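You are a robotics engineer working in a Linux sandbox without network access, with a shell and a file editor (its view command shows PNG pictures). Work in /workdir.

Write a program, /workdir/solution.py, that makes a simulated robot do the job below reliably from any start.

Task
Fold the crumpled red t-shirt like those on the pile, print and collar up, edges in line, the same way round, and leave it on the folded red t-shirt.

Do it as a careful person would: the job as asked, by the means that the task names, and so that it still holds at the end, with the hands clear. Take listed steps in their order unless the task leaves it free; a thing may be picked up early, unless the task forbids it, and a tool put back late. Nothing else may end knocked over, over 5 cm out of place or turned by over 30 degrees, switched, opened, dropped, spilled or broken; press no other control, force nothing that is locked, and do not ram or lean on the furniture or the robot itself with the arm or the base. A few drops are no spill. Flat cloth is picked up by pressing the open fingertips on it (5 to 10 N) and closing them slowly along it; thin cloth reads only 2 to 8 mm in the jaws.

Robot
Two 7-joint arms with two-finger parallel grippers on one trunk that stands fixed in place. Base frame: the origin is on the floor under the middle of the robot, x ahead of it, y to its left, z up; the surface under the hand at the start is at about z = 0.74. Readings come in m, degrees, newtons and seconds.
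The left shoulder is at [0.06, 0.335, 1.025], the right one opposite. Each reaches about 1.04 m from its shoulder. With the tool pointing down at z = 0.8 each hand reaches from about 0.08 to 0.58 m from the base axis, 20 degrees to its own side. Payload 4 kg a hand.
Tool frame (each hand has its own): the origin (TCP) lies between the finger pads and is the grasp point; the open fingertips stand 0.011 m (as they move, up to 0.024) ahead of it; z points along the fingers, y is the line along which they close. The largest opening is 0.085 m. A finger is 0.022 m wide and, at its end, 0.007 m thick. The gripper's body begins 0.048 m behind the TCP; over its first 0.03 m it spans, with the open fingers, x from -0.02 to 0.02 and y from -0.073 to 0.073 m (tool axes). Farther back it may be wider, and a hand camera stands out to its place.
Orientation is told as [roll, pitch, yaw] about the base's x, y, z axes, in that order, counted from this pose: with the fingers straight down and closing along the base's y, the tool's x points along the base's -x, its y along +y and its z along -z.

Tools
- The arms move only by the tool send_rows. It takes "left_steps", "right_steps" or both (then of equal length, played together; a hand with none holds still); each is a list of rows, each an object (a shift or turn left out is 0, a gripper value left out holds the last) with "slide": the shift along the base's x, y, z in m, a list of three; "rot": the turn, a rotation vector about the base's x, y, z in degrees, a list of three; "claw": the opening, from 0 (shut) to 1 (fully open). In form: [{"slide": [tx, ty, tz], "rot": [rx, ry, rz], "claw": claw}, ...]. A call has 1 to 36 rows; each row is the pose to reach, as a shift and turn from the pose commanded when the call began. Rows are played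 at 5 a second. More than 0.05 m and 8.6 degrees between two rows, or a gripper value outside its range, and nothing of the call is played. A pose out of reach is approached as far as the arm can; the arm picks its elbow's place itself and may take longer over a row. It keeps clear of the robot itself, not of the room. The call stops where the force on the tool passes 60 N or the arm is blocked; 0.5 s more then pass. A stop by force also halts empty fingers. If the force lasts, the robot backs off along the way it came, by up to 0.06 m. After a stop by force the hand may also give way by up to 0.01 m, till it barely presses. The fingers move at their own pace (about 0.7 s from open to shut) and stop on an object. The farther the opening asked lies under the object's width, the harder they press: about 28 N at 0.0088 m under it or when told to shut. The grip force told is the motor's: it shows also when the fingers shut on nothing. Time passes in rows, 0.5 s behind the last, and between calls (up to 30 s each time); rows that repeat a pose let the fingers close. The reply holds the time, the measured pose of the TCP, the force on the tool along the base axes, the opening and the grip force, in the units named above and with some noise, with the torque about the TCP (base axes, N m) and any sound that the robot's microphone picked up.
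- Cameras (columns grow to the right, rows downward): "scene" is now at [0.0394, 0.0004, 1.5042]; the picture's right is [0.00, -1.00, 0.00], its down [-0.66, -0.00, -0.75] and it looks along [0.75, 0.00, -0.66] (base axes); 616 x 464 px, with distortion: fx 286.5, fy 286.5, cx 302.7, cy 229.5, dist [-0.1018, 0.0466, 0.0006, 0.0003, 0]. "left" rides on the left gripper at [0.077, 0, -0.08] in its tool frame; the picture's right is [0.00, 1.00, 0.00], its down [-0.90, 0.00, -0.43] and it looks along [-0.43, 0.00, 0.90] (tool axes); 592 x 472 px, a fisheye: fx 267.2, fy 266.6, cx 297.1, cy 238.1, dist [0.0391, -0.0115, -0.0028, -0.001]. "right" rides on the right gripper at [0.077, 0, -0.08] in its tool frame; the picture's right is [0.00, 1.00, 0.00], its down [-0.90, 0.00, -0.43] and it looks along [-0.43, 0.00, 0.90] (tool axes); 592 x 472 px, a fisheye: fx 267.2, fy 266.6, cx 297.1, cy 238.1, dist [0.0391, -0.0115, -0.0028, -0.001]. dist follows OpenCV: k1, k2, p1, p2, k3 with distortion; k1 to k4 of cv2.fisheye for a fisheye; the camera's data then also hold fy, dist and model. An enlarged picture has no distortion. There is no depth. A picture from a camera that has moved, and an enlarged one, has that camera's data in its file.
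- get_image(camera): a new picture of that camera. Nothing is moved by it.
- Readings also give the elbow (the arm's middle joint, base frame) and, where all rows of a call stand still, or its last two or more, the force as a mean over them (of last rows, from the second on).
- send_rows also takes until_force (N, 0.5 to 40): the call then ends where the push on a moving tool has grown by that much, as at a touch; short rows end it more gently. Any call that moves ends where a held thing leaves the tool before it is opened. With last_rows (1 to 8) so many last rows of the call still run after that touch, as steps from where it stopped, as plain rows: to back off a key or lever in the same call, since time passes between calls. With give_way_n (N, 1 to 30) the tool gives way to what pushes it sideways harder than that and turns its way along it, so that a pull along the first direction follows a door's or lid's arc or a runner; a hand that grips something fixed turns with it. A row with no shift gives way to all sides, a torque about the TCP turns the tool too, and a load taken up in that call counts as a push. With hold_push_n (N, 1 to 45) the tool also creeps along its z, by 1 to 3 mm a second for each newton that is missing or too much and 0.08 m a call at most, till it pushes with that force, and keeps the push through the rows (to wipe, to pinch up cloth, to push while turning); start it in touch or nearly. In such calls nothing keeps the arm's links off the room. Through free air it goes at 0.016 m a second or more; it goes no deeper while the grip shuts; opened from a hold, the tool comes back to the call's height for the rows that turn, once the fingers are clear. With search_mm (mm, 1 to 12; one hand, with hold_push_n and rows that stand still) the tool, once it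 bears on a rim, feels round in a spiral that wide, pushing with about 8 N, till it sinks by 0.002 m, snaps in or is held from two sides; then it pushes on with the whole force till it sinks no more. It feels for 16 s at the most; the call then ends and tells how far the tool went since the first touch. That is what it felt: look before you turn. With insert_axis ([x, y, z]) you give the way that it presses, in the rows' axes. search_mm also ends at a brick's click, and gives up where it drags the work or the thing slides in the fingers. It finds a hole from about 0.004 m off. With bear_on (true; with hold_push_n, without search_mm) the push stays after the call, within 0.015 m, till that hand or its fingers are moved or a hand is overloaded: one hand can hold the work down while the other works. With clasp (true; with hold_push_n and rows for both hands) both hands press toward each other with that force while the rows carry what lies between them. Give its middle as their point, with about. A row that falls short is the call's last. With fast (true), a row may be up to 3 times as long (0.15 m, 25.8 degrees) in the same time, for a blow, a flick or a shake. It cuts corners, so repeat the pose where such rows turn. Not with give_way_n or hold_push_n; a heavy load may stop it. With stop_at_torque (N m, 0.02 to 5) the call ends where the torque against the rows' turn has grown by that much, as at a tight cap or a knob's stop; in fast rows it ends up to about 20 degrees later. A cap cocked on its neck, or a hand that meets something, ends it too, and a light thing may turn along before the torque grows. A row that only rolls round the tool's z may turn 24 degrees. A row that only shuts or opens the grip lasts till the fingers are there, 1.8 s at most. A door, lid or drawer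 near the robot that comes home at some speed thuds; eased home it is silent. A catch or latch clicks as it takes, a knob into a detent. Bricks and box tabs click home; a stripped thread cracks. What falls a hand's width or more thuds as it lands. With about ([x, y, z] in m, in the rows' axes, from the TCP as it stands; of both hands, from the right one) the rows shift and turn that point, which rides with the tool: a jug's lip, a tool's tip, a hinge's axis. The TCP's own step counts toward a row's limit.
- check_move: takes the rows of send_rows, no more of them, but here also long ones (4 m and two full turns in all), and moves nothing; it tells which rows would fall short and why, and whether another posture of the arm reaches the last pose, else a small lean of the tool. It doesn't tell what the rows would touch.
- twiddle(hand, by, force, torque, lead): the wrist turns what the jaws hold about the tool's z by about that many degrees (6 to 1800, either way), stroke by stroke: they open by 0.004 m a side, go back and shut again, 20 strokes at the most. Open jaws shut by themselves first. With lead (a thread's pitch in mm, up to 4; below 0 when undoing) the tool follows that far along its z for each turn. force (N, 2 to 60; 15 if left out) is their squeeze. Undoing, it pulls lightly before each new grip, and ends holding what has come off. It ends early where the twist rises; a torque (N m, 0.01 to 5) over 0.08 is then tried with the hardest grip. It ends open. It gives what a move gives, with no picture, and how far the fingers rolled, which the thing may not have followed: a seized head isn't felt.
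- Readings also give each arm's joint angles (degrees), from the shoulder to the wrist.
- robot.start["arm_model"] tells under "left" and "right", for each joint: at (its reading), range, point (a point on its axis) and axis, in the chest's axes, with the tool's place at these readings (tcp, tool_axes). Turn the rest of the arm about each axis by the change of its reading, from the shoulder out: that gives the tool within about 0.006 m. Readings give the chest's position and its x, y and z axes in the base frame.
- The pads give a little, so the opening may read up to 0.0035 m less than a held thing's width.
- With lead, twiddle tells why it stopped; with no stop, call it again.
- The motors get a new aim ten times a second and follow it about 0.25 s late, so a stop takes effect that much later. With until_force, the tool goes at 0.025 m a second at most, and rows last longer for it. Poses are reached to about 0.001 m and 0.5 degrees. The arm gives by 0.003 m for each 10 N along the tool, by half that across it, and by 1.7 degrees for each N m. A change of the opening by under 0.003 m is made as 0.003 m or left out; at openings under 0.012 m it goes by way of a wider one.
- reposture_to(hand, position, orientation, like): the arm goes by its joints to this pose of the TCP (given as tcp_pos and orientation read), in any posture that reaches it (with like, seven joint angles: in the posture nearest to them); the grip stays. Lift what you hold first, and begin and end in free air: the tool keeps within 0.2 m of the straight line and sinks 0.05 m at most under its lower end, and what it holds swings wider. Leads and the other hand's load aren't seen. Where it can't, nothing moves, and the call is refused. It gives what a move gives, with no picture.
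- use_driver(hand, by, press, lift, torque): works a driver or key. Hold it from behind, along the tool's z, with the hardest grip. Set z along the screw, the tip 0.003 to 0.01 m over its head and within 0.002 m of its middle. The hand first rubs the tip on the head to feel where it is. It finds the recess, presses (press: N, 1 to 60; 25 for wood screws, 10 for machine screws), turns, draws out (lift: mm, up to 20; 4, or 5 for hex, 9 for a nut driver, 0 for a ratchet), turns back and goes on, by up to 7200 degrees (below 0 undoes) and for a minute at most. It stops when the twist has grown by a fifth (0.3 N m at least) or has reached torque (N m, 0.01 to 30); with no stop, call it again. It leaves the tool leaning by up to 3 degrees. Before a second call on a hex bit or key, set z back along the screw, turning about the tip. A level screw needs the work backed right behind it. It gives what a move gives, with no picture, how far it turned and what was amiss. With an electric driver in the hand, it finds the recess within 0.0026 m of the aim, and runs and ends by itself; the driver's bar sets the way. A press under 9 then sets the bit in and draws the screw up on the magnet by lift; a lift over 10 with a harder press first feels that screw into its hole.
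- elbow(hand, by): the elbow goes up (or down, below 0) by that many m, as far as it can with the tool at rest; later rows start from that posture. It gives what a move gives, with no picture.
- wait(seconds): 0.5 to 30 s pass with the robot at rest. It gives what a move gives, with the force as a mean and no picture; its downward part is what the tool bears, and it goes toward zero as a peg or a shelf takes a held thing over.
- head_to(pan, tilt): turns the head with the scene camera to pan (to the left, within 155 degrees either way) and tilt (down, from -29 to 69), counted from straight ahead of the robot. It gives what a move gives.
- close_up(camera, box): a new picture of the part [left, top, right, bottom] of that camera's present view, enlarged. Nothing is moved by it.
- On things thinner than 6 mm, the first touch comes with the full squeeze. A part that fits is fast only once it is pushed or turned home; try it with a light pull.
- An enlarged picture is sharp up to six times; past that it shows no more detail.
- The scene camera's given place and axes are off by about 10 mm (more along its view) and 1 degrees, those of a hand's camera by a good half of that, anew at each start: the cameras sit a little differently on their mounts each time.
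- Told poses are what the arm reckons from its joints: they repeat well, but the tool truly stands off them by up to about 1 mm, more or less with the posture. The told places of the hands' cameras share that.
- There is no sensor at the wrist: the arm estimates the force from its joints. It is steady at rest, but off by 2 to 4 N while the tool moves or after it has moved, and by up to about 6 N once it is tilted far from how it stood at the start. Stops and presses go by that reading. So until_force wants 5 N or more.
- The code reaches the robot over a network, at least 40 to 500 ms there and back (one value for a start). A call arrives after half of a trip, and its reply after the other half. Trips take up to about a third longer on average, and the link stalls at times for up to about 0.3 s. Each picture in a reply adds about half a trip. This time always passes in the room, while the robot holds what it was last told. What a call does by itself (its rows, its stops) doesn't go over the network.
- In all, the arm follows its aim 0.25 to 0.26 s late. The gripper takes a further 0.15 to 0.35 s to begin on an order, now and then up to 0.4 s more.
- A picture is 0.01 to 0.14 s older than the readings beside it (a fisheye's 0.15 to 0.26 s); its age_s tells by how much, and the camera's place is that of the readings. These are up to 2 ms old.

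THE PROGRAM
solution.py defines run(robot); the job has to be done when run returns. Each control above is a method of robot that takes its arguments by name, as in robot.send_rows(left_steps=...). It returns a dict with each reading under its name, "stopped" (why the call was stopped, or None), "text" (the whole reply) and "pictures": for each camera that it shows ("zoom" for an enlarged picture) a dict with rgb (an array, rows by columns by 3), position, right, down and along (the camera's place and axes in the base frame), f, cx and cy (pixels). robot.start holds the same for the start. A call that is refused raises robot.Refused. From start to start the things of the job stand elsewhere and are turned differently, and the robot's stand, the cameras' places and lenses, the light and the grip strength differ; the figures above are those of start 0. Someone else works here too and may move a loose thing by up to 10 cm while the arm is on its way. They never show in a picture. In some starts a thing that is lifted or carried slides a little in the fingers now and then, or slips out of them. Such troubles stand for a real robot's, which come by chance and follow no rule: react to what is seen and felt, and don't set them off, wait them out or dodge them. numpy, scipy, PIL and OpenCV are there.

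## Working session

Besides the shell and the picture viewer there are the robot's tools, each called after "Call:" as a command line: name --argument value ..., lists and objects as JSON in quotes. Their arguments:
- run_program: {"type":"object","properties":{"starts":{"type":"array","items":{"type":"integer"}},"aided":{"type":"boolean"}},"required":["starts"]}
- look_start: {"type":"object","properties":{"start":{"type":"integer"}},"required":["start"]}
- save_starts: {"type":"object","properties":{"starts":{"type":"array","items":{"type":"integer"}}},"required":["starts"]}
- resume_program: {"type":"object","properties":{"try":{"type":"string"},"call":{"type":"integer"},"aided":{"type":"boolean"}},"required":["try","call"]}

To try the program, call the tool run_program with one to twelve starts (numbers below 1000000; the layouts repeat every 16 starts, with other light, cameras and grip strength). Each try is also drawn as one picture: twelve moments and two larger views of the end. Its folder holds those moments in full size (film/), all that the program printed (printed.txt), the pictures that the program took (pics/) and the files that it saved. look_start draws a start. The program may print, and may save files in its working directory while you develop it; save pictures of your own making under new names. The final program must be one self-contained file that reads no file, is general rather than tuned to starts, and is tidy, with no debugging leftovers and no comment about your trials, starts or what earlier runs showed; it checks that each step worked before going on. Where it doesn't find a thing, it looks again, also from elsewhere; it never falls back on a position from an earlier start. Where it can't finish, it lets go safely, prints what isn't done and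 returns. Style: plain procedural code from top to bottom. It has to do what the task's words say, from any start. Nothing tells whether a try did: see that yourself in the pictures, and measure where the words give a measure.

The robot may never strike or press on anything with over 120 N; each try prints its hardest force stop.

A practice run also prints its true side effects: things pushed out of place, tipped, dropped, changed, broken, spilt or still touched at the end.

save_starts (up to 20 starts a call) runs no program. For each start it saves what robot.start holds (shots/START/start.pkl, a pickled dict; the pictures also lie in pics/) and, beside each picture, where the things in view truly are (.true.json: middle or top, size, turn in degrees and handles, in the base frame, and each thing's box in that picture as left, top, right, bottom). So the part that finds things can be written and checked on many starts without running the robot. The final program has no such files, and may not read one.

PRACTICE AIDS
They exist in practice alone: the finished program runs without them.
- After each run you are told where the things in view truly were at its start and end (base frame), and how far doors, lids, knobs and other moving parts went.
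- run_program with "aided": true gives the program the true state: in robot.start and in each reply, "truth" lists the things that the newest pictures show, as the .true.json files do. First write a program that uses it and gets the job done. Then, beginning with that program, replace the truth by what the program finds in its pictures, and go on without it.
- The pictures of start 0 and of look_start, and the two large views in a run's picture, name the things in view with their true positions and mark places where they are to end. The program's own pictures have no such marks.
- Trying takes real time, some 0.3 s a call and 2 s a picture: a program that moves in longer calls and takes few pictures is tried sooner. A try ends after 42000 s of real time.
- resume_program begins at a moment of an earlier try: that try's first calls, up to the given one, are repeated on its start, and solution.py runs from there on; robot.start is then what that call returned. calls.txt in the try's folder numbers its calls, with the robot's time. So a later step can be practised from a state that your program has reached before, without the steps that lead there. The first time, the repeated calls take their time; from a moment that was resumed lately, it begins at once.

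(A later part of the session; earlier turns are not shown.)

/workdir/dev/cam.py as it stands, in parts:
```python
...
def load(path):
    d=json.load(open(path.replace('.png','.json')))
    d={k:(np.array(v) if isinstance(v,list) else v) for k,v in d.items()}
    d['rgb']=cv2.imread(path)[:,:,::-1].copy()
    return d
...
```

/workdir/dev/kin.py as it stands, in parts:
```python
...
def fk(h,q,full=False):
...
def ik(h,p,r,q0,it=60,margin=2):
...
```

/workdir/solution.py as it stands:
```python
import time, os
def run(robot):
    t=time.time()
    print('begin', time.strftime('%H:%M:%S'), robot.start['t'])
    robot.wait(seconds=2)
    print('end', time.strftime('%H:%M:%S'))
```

```bash
cd /workdir/dev; cat > core.py <<'E'
import time
import numpy as np
import cv2
from scipy.spatial.transform import Rotation

SIDE = {'left': 1, 'right': -1}
OTHER = {'left': 'right', 'right': 'left'}
FINGER = 0.0245
TABLE = 0.74
S = {}


class Trouble(Exception):
    pass


def log(*a):
    with open('log.txt', 'a') as f:
        print(*a, file=f)


def unit(v):
    return np.asarray(v, float) / max(np.linalg.norm(v), 1e-9)


def heading(v):
    return np.degrees(np.arctan2(v[1], v[0]))


def toward(a):
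    return np.array([np.cos(np.radians(a)), np.sin(np.radians(a))])


def wrap(a, near=0.0, period=360.0):
    return near + (a - near + period / 2) % period - period / 2


def pose(xy, z, yaw, lean=(0.0, 0.0), claw=np.nan):
    """Fingertip place, height over the table, heading of the camera's side, lean of the fingers, opening."""
    return np.array([xy[0], xy[1], z, yaw, lean[0], lean[1], claw], float)


def tool_axis(lean):
    a = np.radians(np.hypot(*lean))
    return np.r_[np.sin(a) * unit(lean), -np.cos(a)]


def tcp_of(p):
    return p[:3] + [0, 0, TABLE] - FINGER * tool_axis(p[4:6])


def rot_of(p):
    return Rotation.from_rotvec([p[5], -p[4], 0], degrees=True) * Rotation.from_euler('z', p[3] + 180, degrees=True)


def measured(h, near=0.0):
    r = S['last']
    R = Rotation.from_euler('xyz', r[h + '_orientation'], degrees=True)
    z = R.apply([0, 0, -1])
    lean = unit(z[:2]) * np.degrees(np.arctan2(np.hypot(z[0], z[1]), -z[2]))
    yaw = (Rotation.from_rotvec([lean[1], -lean[0], 0], degrees=True).inv() * R).as_euler('xyz', degrees=True)[2] - 180
    tip = np.array(r[h + '_tcp_pos']) + FINGER * z
    return pose(tip, tip[2] - TABLE, wrap(yaw, near), lean)


def shoulder(h):
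    return np.array([0.06, 0.335 * SIDE[h], 1.025 - TABLE])


def azimuth(h, xy):
    return heading(np.array(xy[:2]) - shoulder(h)[:2])


def init(robot):
    S.update(robot=robot, cmd={}, t0=time.time(), last=robot.start)
    for h in SIDE:
        S['cmd'][h] = measured(h, azimuth(h, robot.start[h + '_tcp_pos']) - robot.start[h + '_joint angles'][6] * SIDE[h])


def status(tag='', hands=('left', 'right')):
    r = S['last']
    s = '[%s] t=%.1f real=%.0f stop=%s' % (tag, r['t'], time.time() - S['t0'], (r.get('stopped') or '')[:70])
    for h in hands:
        s += '\n     %s %s F=%s w=%.4f g=%.0f q=%s' % (h[0], ' '.join(['%.3f' % v for v in measured(h)[:3]] + ['%.0f' % v for v in measured(h)[3:6]]), r[h + '_ft_force'], r[h + '_gripper_width'], r[h + '_gripper_force'], [int(a) for a in r[h + '_joint angles']])
    known = ('t:', 'left_', 'right_', 'chest', 'head pan', 'right joints allow', 'left joints allow')
    for line in r['text'].split('\n'):
        if line and not line.startswith(known + ('stopped in',)):
            s += '\n     ! ' + line
    log(s)


def truth(name='red t-shirt'):
    for t in S['last'].get('truth') or []:
        if t['name'] == name:
            return t


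def play(paths, tag='', **kw):
    """Send the rows; tells whether all of them were played."""
    n = max(len(p) for p in paths.values())
    for a in range(0, n, 36):
        args = {}
        for h, path in paths.items():
            p0 = S['cmd'][h]
            rows = []
            for p in path[a:a + 36]:
                row = {'slide': (tcp_of(p) - tcp_of(p0)).tolist(), 'rot': (rot_of(p) * rot_of(p0).inv()).as_rotvec(degrees=True).tolist()}
                if not np.isnan(p[6]):
                    row['claw'] = float(np.clip(p[6], 0, 1))
                rows.append(row)
            args[h + '_steps'] = rows
            S['cmd'][h] = np.r_[p[:6], np.nan]
        reply = S['last'] = S['robot'].send_rows(**args, **kw)
        short = bool(reply['stopped']) or 'out of reach' in reply['text']
        for h in paths:
            p = measured(h, S['cmd'][h][3])
            if short or np.linalg.norm(p[:3] - S['cmd'][h][:3]) > 0.015:
                S['cmd'][h] = p
        status(tag, list(paths))
        if short:
            return False
    return True


def reachable(h, p, lean):
    z = tool_axis(lean)
    arm = np.array(p[:3]) - 0.334 * z - shoulder(h)
    d = np.linalg.norm(arm)
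    if not 0.30 < d < 0.705:
        return False
    bend = np.arccos((d * d + 0.314 ** 2 - 0.421 ** 2) / (2 * d * 0.314))
    return np.degrees(np.arccos(z @ arm / d) - bend) < 100


def within_reach(h, p):
    """The same pose, leaned no more than the arm needs."""
    out = toward(azimuth(h, p))
    for a in sorted(range(-50, 81), key=abs):
        if reachable(h, p, p[4:6] + out * a):
            return np.r_[p[:4], p[4:6] + out * a, p[6]]
    return p


def move(ways, step=0.045, hold=0, fast=False, tag='', **kw):
    """Take each hand through its list of poses, in step with the other one."""
    step, turn = (0.11, 21.0) if fast else (step, 8.0)
    at = {h: S['cmd'][h] for h in ways}
    paths = {h: [] for h in ways}
    for k in range(max(len(w) for w in ways.values())):
        goal = {h: within_reach(h, w[min(k, len(w) - 1)]) for h, w in ways.items()}
        n = max(max(np.linalg.norm((p - at[h])[:3]) / step, np.linalg.norm((p - at[h])[3:6]) / turn) for h, p in goal.items())
        n = max(1, int(np.ceil(n)))
        for h, p in goal.items():
            paths[h] += [np.r_[at[h][:6] + (p[:6] - at[h][:6]) * i / n, p[6]] for i in range(1, n + 1)]
        at = goal
    for h in paths:
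        paths[h] += [paths[h][-1]] * hold
    return play(paths, tag=tag, **(dict(kw, fast=True) if fast else kw))


def shifted(p, dxy=(0, 0), dz=0.0, claw=np.nan, lean=None, yaw=None):
    return pose(p[:2] + dxy, p[2] + dz, p[3] if yaw is None else yaw, p[4:6] if lean is None else lean, claw)


def placed(p, xy, z, claw=np.nan, lean=None, yaw=None):
    return shifted(p, np.array(xy) - p[:2], z - p[2], claw, lean, yaw)


def inward(h, a):
    return np.array([0.0, -SIDE[h] * a])


def grip(h, xy, closing, z=0.001, lean=0.0, slack=0, camera=None):
    """A pinch pose with both fingertips level; `lean` keeps the wrist on the hand's own side."""
    best = None
    for turn in range(-slack, slack + 1, 5):
        across = toward(closing + turn + 90)
        for a in range(-64, 65, 2):
            cost = (turn / 30) ** 2 + (a / 45) ** 2 + (max(0, lean + SIDE[h] * across[1] * a) / 6) ** 2
            if (best is None or cost < best[0]) and reachable(h, np.r_[xy, z], across * a) and reachable(h, np.r_[xy, z + 0.05], across * a):
                best = cost, closing + turn + 90, across * a
    if best is None:
        raise Trouble('the cloth is out of reach')
    yaw = wrap(best[1], azimuth(h, xy) if camera is None else camera, 180)
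    if toward(yaw) @ best[2] < -25:
        yaw += 180
    return pose(xy, z + 0.011 * np.sin(np.radians(np.hypot(*best[2]))), wrap(yaw, azimuth(h, xy)), best[2])


def opened(p, claw, dz=0.0):
    """The pose at this opening; open fingers are shorter, so the hand goes in a little."""
    q = shifted(p, dz=dz, claw=claw)
    q[:3] += tool_axis(p[4:6]) * (FINGER - np.interp(claw, [0, 0.3, 0.6, 1.0], [FINGER, 0.024, 0.0205, 0.011]))
    return q


def holds(h):
    return S['last'][h + '_gripper_width'] > 0.0008


def pinch(grips, claw=0.42, over=0.06):
    if not move({h: [opened(g, claw, over)] for h, g in grips.items()}, fast=True, tag='above'):
        return False
    steps = ((1, 0.03), (1, 0.01), (1, 0.002), (0.85, -0.001), (0.5, 0), (0, -0.001), (0, 0), (0, 0.001), (0, 0.002))
    return move({h: [opened(g, claw * f, dz) for f, dz in steps] for h, g in grips.items()}, tag='pinch') and all(holds(h) for h in grips)


def let_go(p, sweep, claw=0.35, rise=0.09):
    """Poses that open the jaws, comb the cloth along `sweep` and rise."""
    steps = ((0.02, 0), (0.06, 0), (0.12, 0), (0.3, 0), (0.6, 0), (1.0, 0.002), (1.15, 0.02), (1.15, 0.055), (1.15, rise))
    return [shifted(p, np.array(sweep) * f, dz + 0.0003 * i, claw) for i, (f, dz) in enumerate(steps)]


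def snap(cam):
    S['last'] = S['robot'].get_image(camera=cam)
    t = truth()
    if t:
        log('   truth', cam, 'own', t.get('own_corners'), 'neck', t.get('neck'), 'open', t.get('lies_open'), 'top', t.get('top_z'))
    return S['last']['pictures'][cam]


def head(pan, tilt):
    S['last'] = S['robot'].head_to(pan=float(pan), tilt=float(tilt))


def parked(h):
    return pose((0.42, 0.44 * SIDE[h]), 0.28, 0.0, claw=0.42)


def look_down(h, xy, z=0.3):
    move({h: [pose(xy, z, 0.0, claw=1.0)], OTHER[h]: [parked(OTHER[h])]}, fast=True, hold=1, tag='look')
    return snap(h)
E
cat > e6.py <<'E'
BASE = dict(over=False, unroll='drag', lift=0.05, arc=0.7, roll=25, short=0.0, half='hem', carry='top', bite=0.028, cz=0.005, cclaw=0.42, comb=0.03, combz=0.011, drag=0.025)
VARIANTS = {
    579: dict(),
    544: dict(carry='straddle', bite=0.014, cz=0.001, arc=0.45),
    516: dict(unroll='hang', short=-0.008),
    601: dict(over=True, half='collar', carry='straddle', bite=0.014, cz=0.001),
    533: dict(lift=0.15, cz=0.001, arc=1.0),
    560: dict(half='collar', roll=0),
    526: dict(over=True, carry='straddle', bite=0.014, cz=0.001, comb=0.0),
    588: dict(over=True, cz=0.008, drag=0.05),
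    627: dict(over=True, lift=0.1, cclaw=0.3, bite=0.022),
    490: dict(unroll='hang', half='collar', carry='straddle', bite=0.02, cz=0.001, cclaw=0.55),
    548: dict(lift=0.02, roll=0, arc=0.45, cclaw=0.55, bite=0.035, combz=0.016),
    502: dict(lift=0.1, short=-0.008, carry='straddle', bite=0.02, cz=0.001, cclaw=0.55, comb=0.05),
}


def corners(cam='scene'):
    snap(cam)
    return np.array(truth()['own_corners'])[:, :2]


def need(ok, what):
    if not ok:
        snap('scene')
        raise Trouble(what)


def pinch_twice(grips, claw=0.42):
    if pinch(grips, claw):
        return True
    log('second pinch')
    move({h: [shifted(S['cmd'][h], dz=0.001, claw=claw), shifted(S['cmd'][h], dz=0.002, claw=claw), shifted(S['cmd'][h], dz=0.05, claw=claw)] for h in grips})
    return pinch({h: shifted(g, dz=-0.002) for h, g in grips.items()}, claw + 0.08)


def arc(p, to, height, z, lean, n=8):
    """Poses from p over to `to` on half an ellipse."""
    return [placed(p, p[:2] + (to - p[:2]) * (1 - np.cos(a)) / 2, p[2] + (z - p[2]) * a / np.pi + height * np.sin(a), lean=p[4:6] + (lean - p[4:6]) * a / np.pi) for a in np.linspace(0, np.pi, n + 1)[1:]]


def work(V):
    t = truth()
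    c = np.array(t['centre'][:2])
    pile = truth('red pile')
    edge = pile['top'][0] - 0.25
    yc = min(0.0, pile['top'][1] - 0.40)
    xc = max(0.48, edge + 0.17)
    tip = np.array(t['own_corners'][3][:2])
    d = unit(c - tip)
    g = grip('right', tip + d * 0.014, heading(d) + 90)
    move({'left': [parked('left')], 'right': [shifted(g, dz=0.15, claw=0.5)]}, fast=True, tag='start')
    need(pinch_twice({'right': g}, 0.5), 'first pinch')
    way = toward(100)
    yaw = wrap(g[3] + wrap(heading(-way) - heading(d)), 20)
    end = np.array([xc - 0.03, yc + 0.17])
    need(move({'right': [shifted(g, dz=0.18), pose(end - way * 0.37, 0.46, (g[3] + 2 * yaw) / 3)]}, hold=1, tag='lift'), 'lift')
    last = pose(end, 0.012, yaw)
    need(move({'right': [pose(end - way * 0.37, 0.38, yaw), pose(end - way * 0.17, 0.13, yaw), last] + let_go(last, way * 0.01)}, tag='drag'), 'drag')
    look_down('right', (xc + 0.05, yc - 0.02))
    own = corners()
    a, b = own[3], own[2]
    d = unit(b - a)
    need(pinch_twice({'left': grip('left', a + d * 0.014, heading(d) + 90, slack=20), 'right': grip('right', b - d * 0.014, heading(d) + 90, slack=20)}), 'sleeves')
    xs = edge + (0.005 if V['over'] else 0.035)
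    xs = max(xs, 0.29)
    yaws = {h: wrap(90, S['cmd'][h][3], 180) for h in SIDE}

    def pair(x, z, span, lean=0.0, **kw):
        return {h: pose((x, yc + SIDE[h] * span / 2), z, yaws[h], inward(h, lean), **kw) for h in SIDE}

    def both(*pairs):
        return {h: [p[h] for p in pairs] for h in SIDE}
    up = {h: shifted(S['cmd'][h], dz=0.15) for h in SIDE}
    need(move(both(up, pair(min(xs + 0.25, 0.6), 0.37, 0.44, 20)), hold=2, tag='hang'), 'hang')
    head(np.degrees(np.arctan2(yc, 0.55)), 48)
    snap('scene')
    rows = [pair(xs + 0.3, 0.34, 0.44, 20), pair(xs + 0.24, 0.26, 0.44, 20)]
    rows += [pair(xs + 0.06, 0.14, 0.44, 10), pair(xs - 0.04, 0.1, 0.44, 5), pair(xs - 0.03, 0.03, 0.44), pair(xs, 0.008, 0.445)] if V['over'] else [pair(xs + 0.1, 0.1, 0.44, 10), pair(xs, 0.008, 0.445)]
    ways = both(*rows)
    need(move({h: w + let_go(w[-1], (0, 0.025 * SIDE[h])) for h, w in ways.items()}, tag='lay'), 'lay')
    look_down('right', (xs + 0.2, yc))
    own = corners()
    hl, hr = sorted(own[:2], key=lambda p: -p[1])
    e = unit(hl - hr); n = np.array([e[1], -e[0]])
    need(pinch_twice({'left': grip('left', hl - e * 0.018 - n * 0.012, heading(e), camera=0), 'right': grip('right', hr + e * 0.018 - n * 0.012, heading(e), camera=0)}), 'hem')
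    yaws = {h: 0.0 for h in SIDE}
    xh = (hl[0] + hr[0]) / 2 - 0.012
    if V['unroll'] == 'drag':
        xe = xs + 0.308 + (0.125 if V['over'] else 0.2)
        rows = [pair(xh + 0.03, V['lift'], 0.272), pair(xe - 0.05, V['lift'], 0.272), pair(xe, 0.003, 0.274)]
    else:
        xe = max(edge + 0.03, 0.27) + 0.41
        rows = [pair(xh - 0.05, 0.2, 0.272, 10), pair(0.42, 0.45, 0.272, 20), pair(0.42, 0.451, 0.272, 20), pair(xe - 0.36, 0.41, 0.272, 20), pair(xe - 0.15, 0.14, 0.272, 10), pair(xe, 0.003, 0.274)]
    ways = both(*rows)
    need(move({h: w + let_go(w[-1], (0.002, 0), 0.45) for h, w in ways.items()}, tag='unroll'), 'unroll')
    look_down('right', (xe - 0.15, yc))
    own = corners()
    neck = np.array(truth()['neck'][:2])
    hl, hr = sorted(own[:2], key=lambda p: -p[1])
    u = unit(neck - (hl + hr) / 2); v = np.array([u[1], -u[0]])
    o = (hl + hr) / 2
    log('frame', o, u, [(((p - o) @ u).round(3), ((p - o) @ v).round(3)) for p in list(own) + [neck]])
    need((neck - o) @ u > 0.36, 'not flat')
    for far in ('right', 'left'):
        s = SIDE[far]; near = OTHER[far]
        own = corners()
        hem = max(own[:2], key=lambda p: s * p @ v); sl = max(own[2:], key=lambda p: s * p @ v)
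        grips = {far: grip(far, hem + u * 0.016 - s * v * 0.012, heading(u), lean=15, slack=60), near: grip(near, sl - u * 0.008 - s * v * 0.02, heading(u), lean=30, slack=20)}
        move({h: [shifted(g, inward(h, -0.04), 0.12, 0.42)] for h, g in grips.items()}, fast=True, tag='near')
        need(pinch_twice(grips), 'side pinch')
        ways = {}
        for h, g in grips.items():
            r = s * (g[:2] - o) @ v - 0.09
            lean = inward(h, 30 + V['roll']) if h == near else np.zeros(2)
            ways[h] = arc(g, g[:2] - s * v * (2 * r - V['short']), r * V['arc'], 0.012, lean)
            ways[h] += let_go(ways[h][-1], -s * v * 0.02)
        need(move(ways, tag='side fold'), 'side fold')
        look_down('right', o + u * 0.15, 0.26)
    top = 0.41
    line = top - 0.222
    if V['half'] == 'hem':
        shift = V['bite'] if V['carry'] == 'top' else 0.0
        grips = {h: grip(h, o + u * 0.014 + SIDE[h] * v * 0.064, heading(u), lean=22, slack=60, camera=90) for h in SIDE}
        to = {h: g[:2] + u * (2 * (line + shift - 0.014) - 0.01) for h, g in grips.items()}
        sweep, edge_u, body = u * 0.02, line + shift, u
    else:
        shift = V['bite'] if V['carry'] == 'top' else 0.0
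        grips = {h: grip(h, o + u * 0.378 + SIDE[h] * v * 0.068, heading(u), lean=22, slack=30, camera=90) for h in SIDE}
        to = {h: g[:2] - u * (2 * (0.378 - line + shift) - 0.01) for h, g in grips.items()}
        sweep, edge_u, body = -u * 0.035, line - shift, -u
    move({h: [shifted(g, inward(h, -0.04), 0.12, 0.42)] for h, g in grips.items()}, fast=True, tag='near')
    need(pinch_twice(grips), 'half pinch')
    ways = {h: arc(g, to[h], 0.18 * V['arc'], 0.018, inward(h, 22), 10) for h, g in grips.items()}
    need(move({h: w + let_go(w[-1], sweep) for h, w in ways.items()}, tag='half fold'), 'half fold')
    look_down('right', o + u * edge_u + body * 0.11 + [0.05, 0], 0.22)
    px, py, pz = pile['top']
    f = toward(pile['yaw'] + 90); side = np.array([-f[1], f[0]]); mid = np.array([px, py]); pz -= TABLE
    goal = {h: mid - f * (0.114 - (0.012 if V['carry'] == 'straddle' else 0.012)) + SIDE[h] * side * 0.068 for h in SIDE}
    lean = {'left': 12.0, 'right': 28.0}
    grips = {h: grip(h, o + u * edge_u + body * V['bite'] + SIDE[h] * v * 0.068, heading(u), z=V['cz'], lean=lean[h], slack=30, camera=90) for h in SIDE}
    move({h: [shifted(g, inward(h, -0.04), 0.12, 0.42)] for h, g in grips.items()}, fast=True, tag='near')
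    need(pinch_twice(grips, V['cclaw']), 'packet pinch')
    turn = heading(f) - heading(-u)

    def over(dx, z):
        return {h: placed(g, goal[h] + f * dx, pz + z, yaw=g[3] + turn) for h, g in grips.items()}
    lift = [{h: shifted(g, body * a, z) for h, g in grips.items()} for a, z in ((0.01, 0.04), (0.07, 0.14), (0.17, 0.23), (0.18, 0.3))]
    need(move(both(*lift, over(0.21 + V['drag'], 0.25)), hold=2, tag='carry'), 'carry')
    head(25, 50); snap('scene')
    need(move(both(over(0.21 + V['drag'], 0.21), over(0.1, 0.115), over(0.02, 0.035), over(0, V['combz'])), step=0.03, tag='place'), 'place')
    snap('scene')
    move({h: let_go(S['cmd'][h], -f * V['comb'], 0.4) for h in SIDE}, tag='free')
    look_down('left', mid + [0.05, 0], 0.26)
    snap('scene')


def run(robot):
    init(robot)
    V = dict(BASE, **VARIANTS[int(round(truth()['centre'][0] * 1000))])
    log(V)
    try:
        work(V)
    except Trouble as e:
        print('stopped:', e)
E
cat > mk.sh <<'E'
#!/bin/bash
cd /workdir/dev
cat "$@" > /workdir/solution.py
python3 -c "import ast;ast.parse(open('/workdir/solution.py').read())" && echo built
E
cat > mock.py <<'E'
"""Kinematic stand-in: checks row limits, reach and clearance with the local arm model."""
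import sys, json, pickle, numpy as np, runpy, os
from scipy.spatial.transform import Rotation
sys.path.insert(0,'/workdir/dev')
import kin
def spheres(h,q):
    P,A,pts,ax=kin.fk(h,q,True)
    x,y,z=A.T; W=P-0.3095*z
    out=[]
    def seg(a,b,r,name,n=6):
        for t in np.linspace(0,1,n): out.append((a+(b-a)*t,r,name))
    seg(pts[1],pts[3],0.055,'upper'); seg(pts[3],W,0.05,'fore'); seg(W,P-0.11*z,0.047,'wrist')
    seg(P-0.065*z-0.045*y,P-0.065*z+0.045*y,0.024,'link',4); seg(P-0.04*z,P+0.012*z,0.016,'finger',3)
    seg(P+0.077*x-0.09*z-0.03*y,P+0.077*x-0.09*z+0.03*y,0.025,'cam',3)
    return np.array([o[0] for o in out]),np.array([o[1] for o in out]),[o[2] for o in out]
class Mock:
    class Refused(Exception): pass
    def __init__(s,n,truth_fn=None):
        s.start=pickle.load(open(f'/workdir/shots/{n}/start.pkl','rb'))
        s.start['truth']=json.load(open(f'/workdir/shots/{n}/pics/000_scene.true.json'))['things']
        s.r=dict(s.start); s.tf=truth_fn; s.n=0; s.tag=''
        s.R={h:Rotation.from_euler('xyz',s.r[h+'_orientation'],degrees=True) for h in('left','right')}
        s.P={h:np.array(s.r[h+'_tcp_pos']) for h in s.R}
        s.q={h:np.array(s.r[h+'_joint angles']) for h in s.R}
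    def send_rows(s,**k):
        s.r=dict(s.r); s.r['text']=''; s.n+=1
        f=3 if k.get('fast') else 1
        hands=[h for h in s.R if k.get(h+'_steps')]
        n=len(k[hands[0]+'_steps']); assert n<=36 and all(len(k[h+'_steps'])==n for h in hands)
        P0,R0=dict(s.P),dict(s.R); notes={}
        def note(key,val,msg):
            if val>notes.get(key,(0,))[0]: notes[key]=(val,msg)
        for i in range(n):
            for h in hands:
                row=k[h+'_steps'][i]
                p1=P0[h]+row.get('slide',[0,0,0]); r1=Rotation.from_rotvec(row.get('rot',[0,0,0]),degrees=True)*R0[h]
                assert np.linalg.norm(p1-s.P[h])<=0.05*f and np.degrees((r1*s.R[h].inv()).magnitude())<=8.6*f,(s.n,h,i)
                s.P[h],s.R[h]=p1,r1
                s.q[h],e=kin.ik(h,p1,r1,s.q[h])
                note('s'+h,e-0.004,f'SHORT {h} row {i} by {e:.3f} at {p1.round(3)} q={s.q[h].round()}')
                note('j'+h,abs(s.q[h][6])-160,f'J7 {h} row {i} q={s.q[h].round()}')
                if 'claw' in row: s.r[h+'_gripper_width']=max(0.004,row['claw']*0.085)
            a,b=spheres('left',s.q['left']),spheres('right',s.q['right'])
            D=np.linalg.norm(a[0][:,None]-b[0][None],axis=2)-a[1][:,None]-b[1][None]
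            ia,ib=np.unravel_index(D.argmin(),D.shape)
            note('c',0.025-D.min(),f'CLOSE row {i} {D.min():.3f} {a[2][ia]}-{b[2][ib]}')
            for h,sp in (('left',a),('right',b)):
                z=np.array([p[2]-r-0.74 if nm!='finger' else 1 for p,r,nm in zip(*sp)])
                note('t'+h,0.015-z.min(),f'LOW {h} row {i} {z.min():.3f} {sp[2][z.argmin()]}')
        for v,msg in notes.values(): print('   call',s.n,s.tag,msg)
        for h in hands:
            s.r[h+'_tcp_pos']=s.P[h].tolist(); s.r[h+'_orientation']=s.R[h].as_euler('xyz',degrees=True).tolist(); s.r[h+'_joint angles']=s.q[h].tolist()
        s.r['t']+=0.2*n+0.8
        return s.r
    def head_to(s,**k): return s.r
    def get_image(s,camera):
        if s.tf: s.tf(s,camera)
        return s.r
def tagged(G,m):
    play=G['play']
    def p(paths,tag='',**kw):
        m.tag=tag; return play(paths,tag=tag,**kw)
    G['play']=p
E
cat > t6.py <<'E'
from mock import *
os.makedirs('/tmp/mk',exist_ok=True); os.chdir('/tmp/mk')
for n in [int(a) for a in sys.argv[1:]] or (1,2,3,4,5,6,7,8,0,12,14,15):
    g=runpy.run_path('/workdir/solution.py'); G=g['run'].__globals__
    m=Mock(n); tagged(G,m); sh=[t for t in m.r['truth'] if t['name']=='red t-shirt'][0]
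    cnt=[0]; mem={}
    play=G['play']
    def p(paths,tag='',**kw):
        mem[tag]={h:min(w,key=lambda q:q[2])[:2] for h,w in paths.items()}
        return play(paths,tag=tag,**kw)
    G['play']=p
    def corners():
        cnt[0]+=1
        if cnt[0]==1: R=mem['drag']['right']; own=[R+[0.02,-0.19],R+[0.07,-0.42],R+[-0.03,-0.39],R]
        elif cnt[0]==2: L,R=mem['lay']['left'],mem['lay']['right']; c=(L+R)/2; own=[c+[0.3,.155],c+[0.3,-.155],L,R]
        else:
            c=(mem['unroll']['left']+mem['unroll']['right'])/2+[0.012,0]; own=[c+[0,.155],c+[0,-.155],c+[-.308,.243],c+[-.308,-.243]]; sh['neck']=list(c-[0.395,0])
        return np.array(own,float)
    G['corners']=corners
    print('start',n); open('log.txt','w').close()
    g['run'](m); print('  t',round(m.r['t']),'calls',m.n); os.rename('log.txt',f'log{n}.txt')
E
./mk.sh core.py e6.py && python3 t6.py 2>&1 | cut -c1-150
```

```text
built
start 1
   call 29 half fold CLOSE row 24 0.011 cam-cam
  t 103 calls 37
start 2
   call 29 half fold CLOSE row 20 0.011 cam-cam
  t 102 calls 37
start 3
  t 107 calls 38
start 4
  t 102 calls 37
start 5
   call 29 half fold CLOSE row 19 0.010 cam-cam
  t 106 calls 37
start 6
  t 102 calls 37
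start 7
  t 102 calls 37
start 8
   call 29 half fold CLOSE row 24 0.011 cam-cam
  t 103 calls 37
start 0
   call 29 half fold CLOSE row 19 0.011 cam-cam
  t 103 calls 37
start 12
  t 107 calls 38
start 14
   call 29 half fold CLOSE row 18 0.011 cam-cam
  t 102 calls 37
start 15
   call 29 half fold CLOSE row 15 0.011 cam-cam
  t 102 calls 37
```

```bash
cd /workdir/dev; sed -i 's/0.018, inward(h, 22), 10)/0.018, inward(h, 28), 10)/' e6.py; ./mk.sh core.py e6.py && python3 t6.py 2>&1 | cut -c1-150 | grep -v "^  t"; grep -A2 -E "side fold|\[pinch|half fold|place" /tmp/mk/log0.txt | cut -c1-60 | head -70
```

```text
built
start 1
start 2
start 3
start 4
start 5
start 6
   call 29 half fold LOW left row 23 0.007 cam
start 7
start 8
start 0
start 12
start 14
start 15
[pinch] t=6.2 real=0 stop=
     r 0.561 -0.312 0.003 38 0 0 F=[0.0, 0.0, 0.0] w=0.0040 
[lift] t=10.2 real=0 stop=
--
[pinch] t=22.8 real=0 stop=
     l 0.555 0.126 0.003 -94 0 0 F=[0.0, 0.0, 0.0] w=0.0040 
     r 0.527 -0.236 0.003 86 -0 0 F=[0.0, 0.0, 0.0] w=0.0040
--
[pinch] t=38.4 real=0 stop=
     l 0.709 0.107 0.003 0 0 0 F=[0.0, 0.0, 0.0] w=0.0040 g=
     r 0.709 -0.167 0.003 0 -0 0 F=[0.0, 0.0, 0.0] w=0.0040 
--
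[pinch] t=50.6 real=0 stop=
     r 0.850 -0.173 0.010 65 16 34 F=[0.0, 0.0, 0.0] w=0.004
     l 0.566 -0.253 0.008 -90 0 -30 F=[0.0, 0.0, 0.0] w=0.00
[side fold] t=55.6 real=0 stop=
     r 0.850 -0.044 0.104 65 25 9 F=[0.0, 0.0, 0.0] w=0.0297
     l 0.566 0.036 0.104 -90 0 -55 F=[0.0, 0.0, 0.0] w=0.029
--
[pinch] t=63.2 real=1 stop=
     l 0.850 0.113 0.010 -65 16 -34 F=[0.0, 0.0, 0.0] w=0.00
     r 0.566 0.193 0.008 90 0 30 F=[0.0, 0.0, 0.0] w=0.0040 
[side fold] t=68.2 real=1 stop=
     l 0.850 -0.016 0.104 -65 28 -13 F=[0.0, 0.0, 0.0] w=0.0
     r 0.566 -0.096 0.104 90 0 55 F=[0.0, 0.0, 0.0] w=0.0297
--
[pinch] t=76.0 real=1 stop=
     l 0.852 0.034 0.011 -65 19 -40 F=[0.0, 0.0, 0.0] w=0.00
     r 0.852 -0.094 0.010 65 17 36 F=[0.0, 0.0, 0.0] w=0.004
[half fold] t=82.0 real=1 stop=
     l 0.447 0.034 0.110 -65 0 -28 F=[0.0, 0.0, 0.0] w=0.029
     r 0.447 -0.094 0.110 65 -0 28 F=[0.0, 0.0, 0.0] w=0.029
--
[pinch] t=89.4 real=1 stop=
     l 0.634 0.038 0.009 90 0 -12 F=[0.0, 0.0, 0.0] w=0.0040
     r 0.634 -0.098 0.012 90 -0 28 F=[0.0, 0.0, 0.0] w=0.004
--
[place] t=98.4 real=1 stop=
     l 0.564 0.438 0.065 90 0 -12 F=[0.0, 0.0, 0.0] w=0.0040
     r 0.564 0.302 0.065 90 0 28 F=[0.0, 0.0, 0.0] w=0.0040 
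```

```bash
cd /workdir/dev; sed -i "s/560: dict(half='collar', roll=0)/560: dict(over=True, half='collar', roll=0)/" e6.py; ./mk.sh core.py e6.py && python3 t6.py 6 2>&1 | cut -c1-150
```

```text
built
start 6
  t 102 calls 37
```

Call:
run_program --starts '[1,2,3,4,5,6,7,8,0,12,14,15]' --aided true

```text
start 1: the program ran to its end; ended at 63 s after 24 calls; force stops 0; side effects: none; picture: runs/010_start1/film.png
truly, at the start (base frame, m): red pile top [0.516, 0.32, 0.794], turned -90.0 degrees; red t-shirt middle [0.579, -0.314, 0.766], its own corners (two of the hem, then the upper outer ends) [[0.578, -0.333, 0.741], [0.622, -0.283, 0.741], [0.65, -0.251, 0.745], [0.529, -0.399, 0.741]], the middle of its top edge [0.688, -0.278, 0.741], 24% lying open; folded red t-shirt middle [0.511, 0.315, 0.783], turned -89.0 degrees; folded red t-shirt middle [0.521, 0.319, 0.762], turned -91.0 degrees; shirt board middle [0.516, 0.32, 0.746], turned -90.0 degrees
truly, at the end (base frame, m): red pile top [0.516, 0.32, 0.794], turned -90.0 degrees; red t-shirt middle [0.609, -0.078, 0.746], its own corners (two of the hem, then the upper outer ends) [[0.82, 0.047, 0.743], [0.823, -0.238, 0.742], [0.507, -0.314, 0.753], [0.494, 0.13, 0.752]], the middle of its top edge [0.467, -0.097, 0.742], 87% lying open; folded red t-shirt middle [0.511, 0.315, 0.783], turned -89.0 degrees; folded red t-shirt middle [0.521, 0.319, 0.762], turned -91.0 degrees; shirt board middle [0.516, 0.32, 0.746], turned -90.0 degrees
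stopped: not flat

start 2: the program ran to its end; ended at 56 s after 24 calls; force stops 0; side effects: none; picture: runs/010_start2/film.png
truly, at the start (base frame, m): red pile top [0.516, 0.32, 0.794], turned -90.0 degrees; red t-shirt middle [0.544, -0.339, 0.766], its own corners (two of the hem, then the upper outer ends) [[0.545, -0.358, 0.741], [0.583, -0.303, 0.741], [0.606, -0.268, 0.745], [0.505, -0.43, 0.741]], the middle of its top edge [0.648, -0.29, 0.741], 24% lying open; folded red t-shirt middle [0.511, 0.316, 0.783], turned -89.0 degrees; folded red t-shirt middle [0.521, 0.32, 0.762], turned -91.0 degrees; shirt board middle [0.516, 0.32, 0.746], turned -90.0 degrees
truly, at the end (base frame, m): red pile top [0.516, 0.32, 0.794], turned -90.0 degrees; red t-shirt middle [0.606, -0.074, 0.746], its own corners (two of the hem, then the upper outer ends) [[0.83, 0.065, 0.743], [0.821, -0.233, 0.742], [0.489, -0.309, 0.745], [0.515, 0.13, 0.754]], the middle of its top edge [0.474, -0.092, 0.742], 86% lying open; folded red t-shirt middle [0.511, 0.316, 0.783], turned -89.0 degrees; folded red t-shirt middle [0.521, 0.32, 0.762], turned -91.0 degrees; shirt board middle [0.516, 0.32, 0.746], turned -90.0 degrees
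stopped: not flat

start 3: the program ran to its end; ended at 125 s after 44 calls; force stops 0; side effects: kids tee is still touched; picture: runs/010_start3/film.png
truly, at the start (base frame, m): red pile top [0.516, 0.32, 0.794], turned -90.0 degrees; red t-shirt middle [0.516, -0.38, 0.766], its own corners (two of the hem, then the upper outer ends) [[0.506, -0.396, 0.741], [0.569, -0.374, 0.741], [0.608, -0.359, 0.745], [0.431, -0.431, 0.741]], the middle of its top edge [0.629, -0.401, 0.741], 24% lying open; folded red t-shirt middle [0.511, 0.315, 0.783], turned -89.0 degrees; folded red t-shirt middle [0.521, 0.319, 0.762], turned -91.0 degrees; shirt board middle [0.516, 0.32, 0.746], turned -90.0 degrees
truly, at the end (base frame, m): red pile top [0.516, 0.32, 0.794], turned -90.0 degrees; red t-shirt middle [0.518, -0.095, 0.751], its own corners (two of the hem, then the upper outer ends) [[0.715, -0.039, 0.757], [0.719, -0.135, 0.773], [0.457, -0.174, 0.741], [0.483, -0.032, 0.741]], the middle of its top edge [0.315, -0.091, 0.746], 45% lying open; folded red t-shirt middle [0.511, 0.315, 0.783], turned -89.0 degrees; folded red t-shirt middle [0.521, 0.319, 0.762], turned -91.0 degrees; shirt board middle [0.516, 0.32, 0.746], turned -90.0 degrees
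stopped: half pinch

start 4: the program ran to its end; ended at 64 s after 23 calls; force stops 0; side effects: kids tee on the floor; picture: runs/010_start4/film.png
truly, at the start (base frame, m): red pile top [0.565, 0.364, 0.794], turned -92.0 degrees; red t-shirt middle [0.601, -0.26, 0.766], its own corners (two of the hem, then the upper outer ends) [[0.597, -0.279, 0.741], [0.649, -0.237, 0.741], [0.682, -0.21, 0.745], [0.538, -0.336, 0.741]], the middle of its top edge [0.715, -0.244, 0.741], 24% lying open; folded red t-shirt middle [0.56, 0.36, 0.783], turned -90.0 degrees; folded red t-shirt middle [0.57, 0.362, 0.762], turned -93.0 degrees; shirt board middle [0.565, 0.364, 0.746], turned -92.0 degrees
truly, at the end (base frame, m): red pile top [0.565, 0.364, 0.794], turned -92.0 degrees; red t-shirt middle [0.305, 0.044, 0.018], its own corners (two of the hem, then the upper outer ends) [[0.23, 0.121, 0.022], [0.286, -0.058, 0.041], [0.344, -0.132, 0.002], [0.301, 0.241, 0.001]], the middle of its top edge [0.299, 0.071, 0.002], 29% lying open; folded red t-shirt middle [0.56, 0.36, 0.783], turned -90.0 degrees; shirt board middle [0.565, 0.364, 0.746], turned -92.0 degrees; folded red t-shirt middle [0.57, 0.362, 0.762], turned -93.0 degrees
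stopped: hem

start 5: the program ran to its end; ended at 127 s after 44 calls; force stops 0; side effects: kids tee is still touched; picture: runs/010_start5/film.png
truly, at the start (base frame, m): red pile top [0.516, 0.52, 0.794], turned -90.0 degrees; red t-shirt middle [0.533, -0.163, 0.766], its own corners (two of the hem, then the upper outer ends) [[0.531, -0.182, 0.741], [0.578, -0.135, 0.741], [0.608, -0.104, 0.745], [0.479, -0.246, 0.741]], the middle of its top edge [0.644, -0.134, 0.741], 24% lying open; folded red t-shirt middle [0.511, 0.515, 0.783], turned -89.0 degrees; folded red t-shirt middle [0.521, 0.519, 0.762], turned -91.0 degrees; shirt board middle [0.516, 0.52, 0.746], turned -90.0 degrees
truly, at the end (base frame, m): red pile top [0.516, 0.52, 0.794], turned -90.0 degrees; red t-shirt middle [0.629, -0.004, 0.753], its own corners (two of the hem, then the upper outer ends) [[0.841, 0.045, 0.76], [0.805, -0.056, 0.741], [0.51, 0.0, 0.749], [0.539, -0.054, 0.789]], the middle of its top edge [0.452, 0.007, 0.742], 33% lying open
stopped: half pinch

start 6: the program ran to its end; ended at 100 s after 44 calls; force stops 0; side effects: kids tee is still touched; picture: runs/010_start6/film.png
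truly, at the start (base frame, m): red pile top [0.516, 0.32, 0.794], turned -90.0 degrees; red t-shirt middle [0.56, -0.315, 0.766], its own corners (two of the hem, then the upper outer ends) [[0.547, -0.33, 0.741], [0.613, -0.317, 0.741], [0.654, -0.308, 0.745], [0.468, -0.353, 0.741]], the middle of its top edge [0.668, -0.353, 0.741], 24% lying open; folded red t-shirt middle [0.511, 0.316, 0.783], turned -89.0 degrees; folded red t-shirt middle [0.521, 0.32, 0.762], turned -91.0 degrees; shirt board middle [0.516, 0.32, 0.746], turned -90.0 degrees
truly, at the end (base frame, m): red pile top [0.516, 0.32, 0.794], turned -90.0 degrees; red t-shirt middle [0.526, -0.081, 0.752], its own corners (two of the hem, then the upper outer ends) [[0.726, -0.029, 0.749], [0.73, -0.134, 0.764], [0.422, -0.085, 0.748], [0.412, -0.078, 0.775]], the middle of its top edge [0.337, -0.084, 0.742], 33% lying open; folded red t-shirt middle [0.511, 0.316, 0.783], turned -89.0 degrees; shirt board middle [0.516, 0.32, 0.746], turned -90.0 degrees; folded red t-shirt middle [0.521, 0.32, 0.762], turned -91.0 degrees
stopped: half pinch

start 7: the program ran to its end; ended at 53 s after 21 calls; force stops 0; side effects: kids tee on the floor; picture: runs/010_start7/film.png
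truly, at the start (base frame, m): red pile top [0.566, 0.37, 0.794], turned -90.0 degrees; red t-shirt middle [0.526, -0.3, 0.766], its own corners (two of the hem, then the upper outer ends) [[0.523, -0.318, 0.741], [0.572, -0.272, 0.741], [0.602, -0.243, 0.745], [0.469, -0.38, 0.741]], the middle of its top edge [0.638, -0.273, 0.741], 24% lying open; folded red t-shirt middle [0.561, 0.365, 0.783], turned -89.0 degrees; folded red t-shirt middle [0.571, 0.369, 0.762], turned -91.0 degrees; shirt board middle [0.566, 0.37, 0.746], turned -90.0 degrees
truly, at the end (base frame, m): red pile top [0.566, 0.37, 0.794], turned -90.0 degrees; red t-shirt middle [0.337, 0.076, 0.017], its own corners (two of the hem, then the upper outer ends) [[0.256, 0.014, 0.002], [0.26, -0.096, 0.021], [0.401, -0.063, 0.008], [0.272, 0.292, 0.007]], the middle of its top edge [0.348, 0.156, 0.002], 36% lying open
stopped: hem

start 8: the program ran to its end; ended at 60 s after 23 calls; force stops 0; side effects: kids tee on the floor; picture: runs/010_start8/film.png
truly, at the start (base frame, m): red pile top [0.615, 0.34, 0.794], turned -98.0 degrees; red t-shirt middle [0.588, -0.369, 0.766], its own corners (two of the hem, then the upper outer ends) [[0.582, -0.387, 0.741], [0.639, -0.352, 0.741], [0.674, -0.33, 0.745], [0.516, -0.437, 0.741]], the middle of its top edge [0.703, -0.367, 0.741], 24% lying open; folded red t-shirt middle [0.609, 0.336, 0.783], turned -97.0 degrees
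truly, at the end (base frame, m): red pile top [0.615, 0.34, 0.794], turned -98.0 degrees; red t-shirt middle [0.354, 0.018, 0.017], its own corners (two of the hem, then the upper outer ends) [[0.27, 0.086, 0.021], [0.425, -0.08, 0.016], [0.418, -0.168, 0.001], [0.334, 0.224, 0.001]], the middle of its top edge [0.315, 0.027, 0.002], 32% lying open; folded red t-shirt middle [0.609, 0.336, 0.783], turned -97.0 degrees; shirt board middle [0.615, 0.34, 0.746], turned -98.0 degrees; folded red t-shirt middle [0.619, 0.333, 0.762], turned -99.0 degrees
stopped: hem

start 0: the program ran to its end; ended at 59 s after 23 calls; force stops 0; side effects: kids tee on the floor; picture: runs/010_start0/film.png
truly, at the start (base frame, m): red pile top [0.666, 0.37, 0.794], turned -90.0 degrees; red t-shirt middle [0.627, -0.26, 0.766], its own corners (two of the hem, then the upper outer ends) [[0.62, -0.277, 0.741], [0.679, -0.247, 0.741], [0.717, -0.228, 0.745], [0.55, -0.321, 0.741]], the middle of its top edge [0.742, -0.267, 0.741], 24% lying open; folded red t-shirt middle [0.661, 0.365, 0.783], turned -89.0 degrees
truly, at the end (base frame, m): red pile top [0.666, 0.37, 0.794], turned -90.0 degrees; red t-shirt middle [0.409, 0.051, 0.019], its own corners (two of the hem, then the upper outer ends) [[0.292, 0.06, 0.006], [0.481, -0.104, 0.01], [0.444, -0.115, 0.001], [0.465, 0.258, 0.003]], the middle of its top edge [0.383, 0.116, 0.002], 29% lying open
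stopped: hem

start 12: the program ran to its end; ended at 122 s after 45 calls; force stops 0; side effects: kids tee is still touched; picture: runs/010_start12/film.png
truly, at the start (base frame, m): red pile top [0.466, 0.37, 0.794], turned -90.0 degrees; red t-shirt middle [0.49, -0.259, 0.766], its own corners (two of the hem, then the upper outer ends) [[0.485, -0.277, 0.741], [0.54, -0.24, 0.741], [0.575, -0.216, 0.745], [0.42, -0.328, 0.741]], the middle of its top edge [0.605, -0.253, 0.741], 24% lying open; folded red t-shirt middle [0.461, 0.365, 0.783], turned -89.0 degrees; folded red t-shirt middle [0.471, 0.37, 0.762], turned -91.0 degrees; shirt board middle [0.466, 0.37, 0.746], turned -90.0 degrees
truly, at the end (base frame, m): red pile top [0.466, 0.37, 0.794], turned -90.0 degrees; red t-shirt middle [0.475, -0.066, 0.751], its own corners (two of the hem, then the upper outer ends) [[0.677, 0.004, 0.75], [0.691, -0.09, 0.756], [0.415, -0.151, 0.741], [0.422, 0.006, 0.759]], the middle of its top edge [0.287, -0.079, 0.742], 44% lying open; folded red t-shirt middle [0.461, 0.365, 0.783], turned -89.0 degrees; shirt board middle [0.466, 0.37, 0.746], turned -90.0 degrees; folded red t-shirt middle [0.471, 0.37, 0.762], turned -91.0 degrees
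stopped: half pinch

start 14: the program ran to its end; ended at 157 s after 53 calls; force stops 0; side effects: kids tee is still touched; picture: runs/010_start14/film.png
truly, at the start (base frame, m): red pile top [0.516, 0.292, 0.794], turned -95.0 degrees; red t-shirt middle [0.548, -0.3, 0.766], its own corners (two of the hem, then the upper outer ends) [[0.544, -0.319, 0.741], [0.596, -0.278, 0.741], [0.629, -0.251, 0.745], [0.484, -0.375, 0.741]], the middle of its top edge [0.662, -0.285, 0.741], 24% lying open; folded red t-shirt middle [0.51, 0.288, 0.783], turned -94.0 degrees; folded red t-shirt middle [0.52, 0.287, 0.762], turned -97.0 degrees; shirt board middle [0.516, 0.292, 0.746], turned -95.0 degrees
truly, at the end (base frame, m): red pile top [0.516, 0.292, 0.794], turned -95.0 degrees; red t-shirt middle [0.5, -0.095, 0.758], its own corners (two of the hem, then the upper outer ends) [[0.418, -0.005, 0.757], [0.373, -0.123, 0.77], [0.474, -0.106, 0.749], [0.446, -0.112, 0.762]], the middle of its top edge [0.396, -0.094, 0.742], 21% lying open; folded red t-shirt middle [0.51, 0.288, 0.783], turned -94.0 degrees; folded red t-shirt middle [0.52, 0.287, 0.762], turned -97.0 degrees; shirt board middle [0.516, 0.292, 0.746], turned -95.0 degrees
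stopped: packet pinch

start 15: the program ran to its end; ended at 132 s after 44 calls; force stops 0; side effects: kids tee is still touched; picture: runs/010_start15/film.png
truly, at the start (base frame, m): red pile top [0.516, 0.42, 0.794], turned -90.0 degrees; red t-shirt middle [0.502, -0.209, 0.766], its own corners (two of the hem, then the upper outer ends) [[0.493, -0.225, 0.741], [0.555, -0.2, 0.741], [0.594, -0.183, 0.745], [0.42, -0.264, 0.741]], the middle of its top edge [0.616, -0.224, 0.741], 24% lying open; folded red t-shirt middle [0.511, 0.416, 0.783], turned -89.0 degrees; folded red t-shirt middle [0.521, 0.42, 0.762], turned -91.0 degrees; shirt board middle [0.516, 0.42, 0.746], turned -90.0 degrees
truly, at the end (base frame, m): red pile top [0.516, 0.42, 0.794], turned -90.0 degrees; red t-shirt middle [0.623, -0.022, 0.752], its own corners (two of the hem, then the upper outer ends) [[0.832, 0.0, 0.751], [0.816, -0.065, 0.751], [0.518, 0.0, 0.748], [0.512, -0.055, 0.779]], the middle of its top edge [0.456, 0.009, 0.742], 34% lying open
stopped: half pinch
```

```bash
cd /workdir/dev; python3 strip.py 010 1,2,3,5,6,12,14,15 0,2,3,5,8,10,11,12 150; grep -A2 "\[pinch" ../runs/010_start3/log.txt | cut -c1-130 | tail -24
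```

```text
--
[pinch] t=30.3 real=523 stop=
     l 0.459 0.094 0.005 -78 0 -0 F=[1.4, -1.8, 3.4] w=0.0065 g=5 q=[44, 43, 21, 103, -24, 37, 69]
     r 0.530 -0.241 0.003 -78 -0 0 F=[1.2, -1.7, -1.2] w=0.0032 g=29 q=[-2, 46, -20, 98, 22, 39, -107]
--
[pinch] t=49.3 real=746 stop=
     l 0.522 0.103 0.003 7 -0 -0 F=[3.0, -2.3, -1.2] w=0.0036 g=28 q=[53, 55, 47, 92, -48, 55, 4]
     r 0.556 -0.154 0.003 7 -0 0 F=[-2.8, 0.9, -1.4] w=0.0040 g=29 q=[0, 53, -34, 88, 36, 50, -40]
--
[pinch] t=75.1 real=1001 stop=
     r 0.706 -0.215 0.006 88 0 14 F=[-0.8, -1.0, -3.5] w=0.0032 g=29 q=[-17, 75, -61, 55, 48, 69, 60]
     l 0.438 -0.193 0.009 -92 -1 -30 F=[4.5, 0.2, -0.3] w=0.0023 g=29 q=[50, 51, 12, 91, -66, 34, 103]
--
[pinch] t=95.2 real=1177 stop=
     l 0.703 0.052 0.006 -92 -1 -14 F=[-0.3, -1.5, 2.2] w=0.0076 g=5 q=[25, 68, 26, 46, -41, 70, 91]
     r 0.468 0.066 0.009 88 1 30 F=[3.7, -2.6, -0.6] w=0.0049 g=28 q=[1, 57, -45, 102, 38, 17, 27]
--
[pinch] t=114.2 real=1310 stop=
     l 0.709 -0.017 0.007 88 -1 -22 F=[4.1, -0.1, -2.0] w=0.0000 g=22 q=[34, 76, 58, 41, -80, 82, -83]
     r 0.705 -0.146 0.007 88 1 22 F=[-1.2, -2.5, -2.2] w=0.0036 g=10 q=[-16, 80, -71, 56, 52, 67, 57]
--
[pinch] t=124.5 real=1392 stop=
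     l 0.709 -0.018 0.005 88 -1 -22 F=[3.4, 0.3, 0.1] w=0.0004 g=0 q=[34, 77, 58, 42, -79, 81, -83]
     r 0.705 -0.146 0.005 88 1 22 F=[0.5, -1.7, -2.1] w=0.0029 g=28 q=[-16, 80, -70, 56, 51, 66, 57]
```

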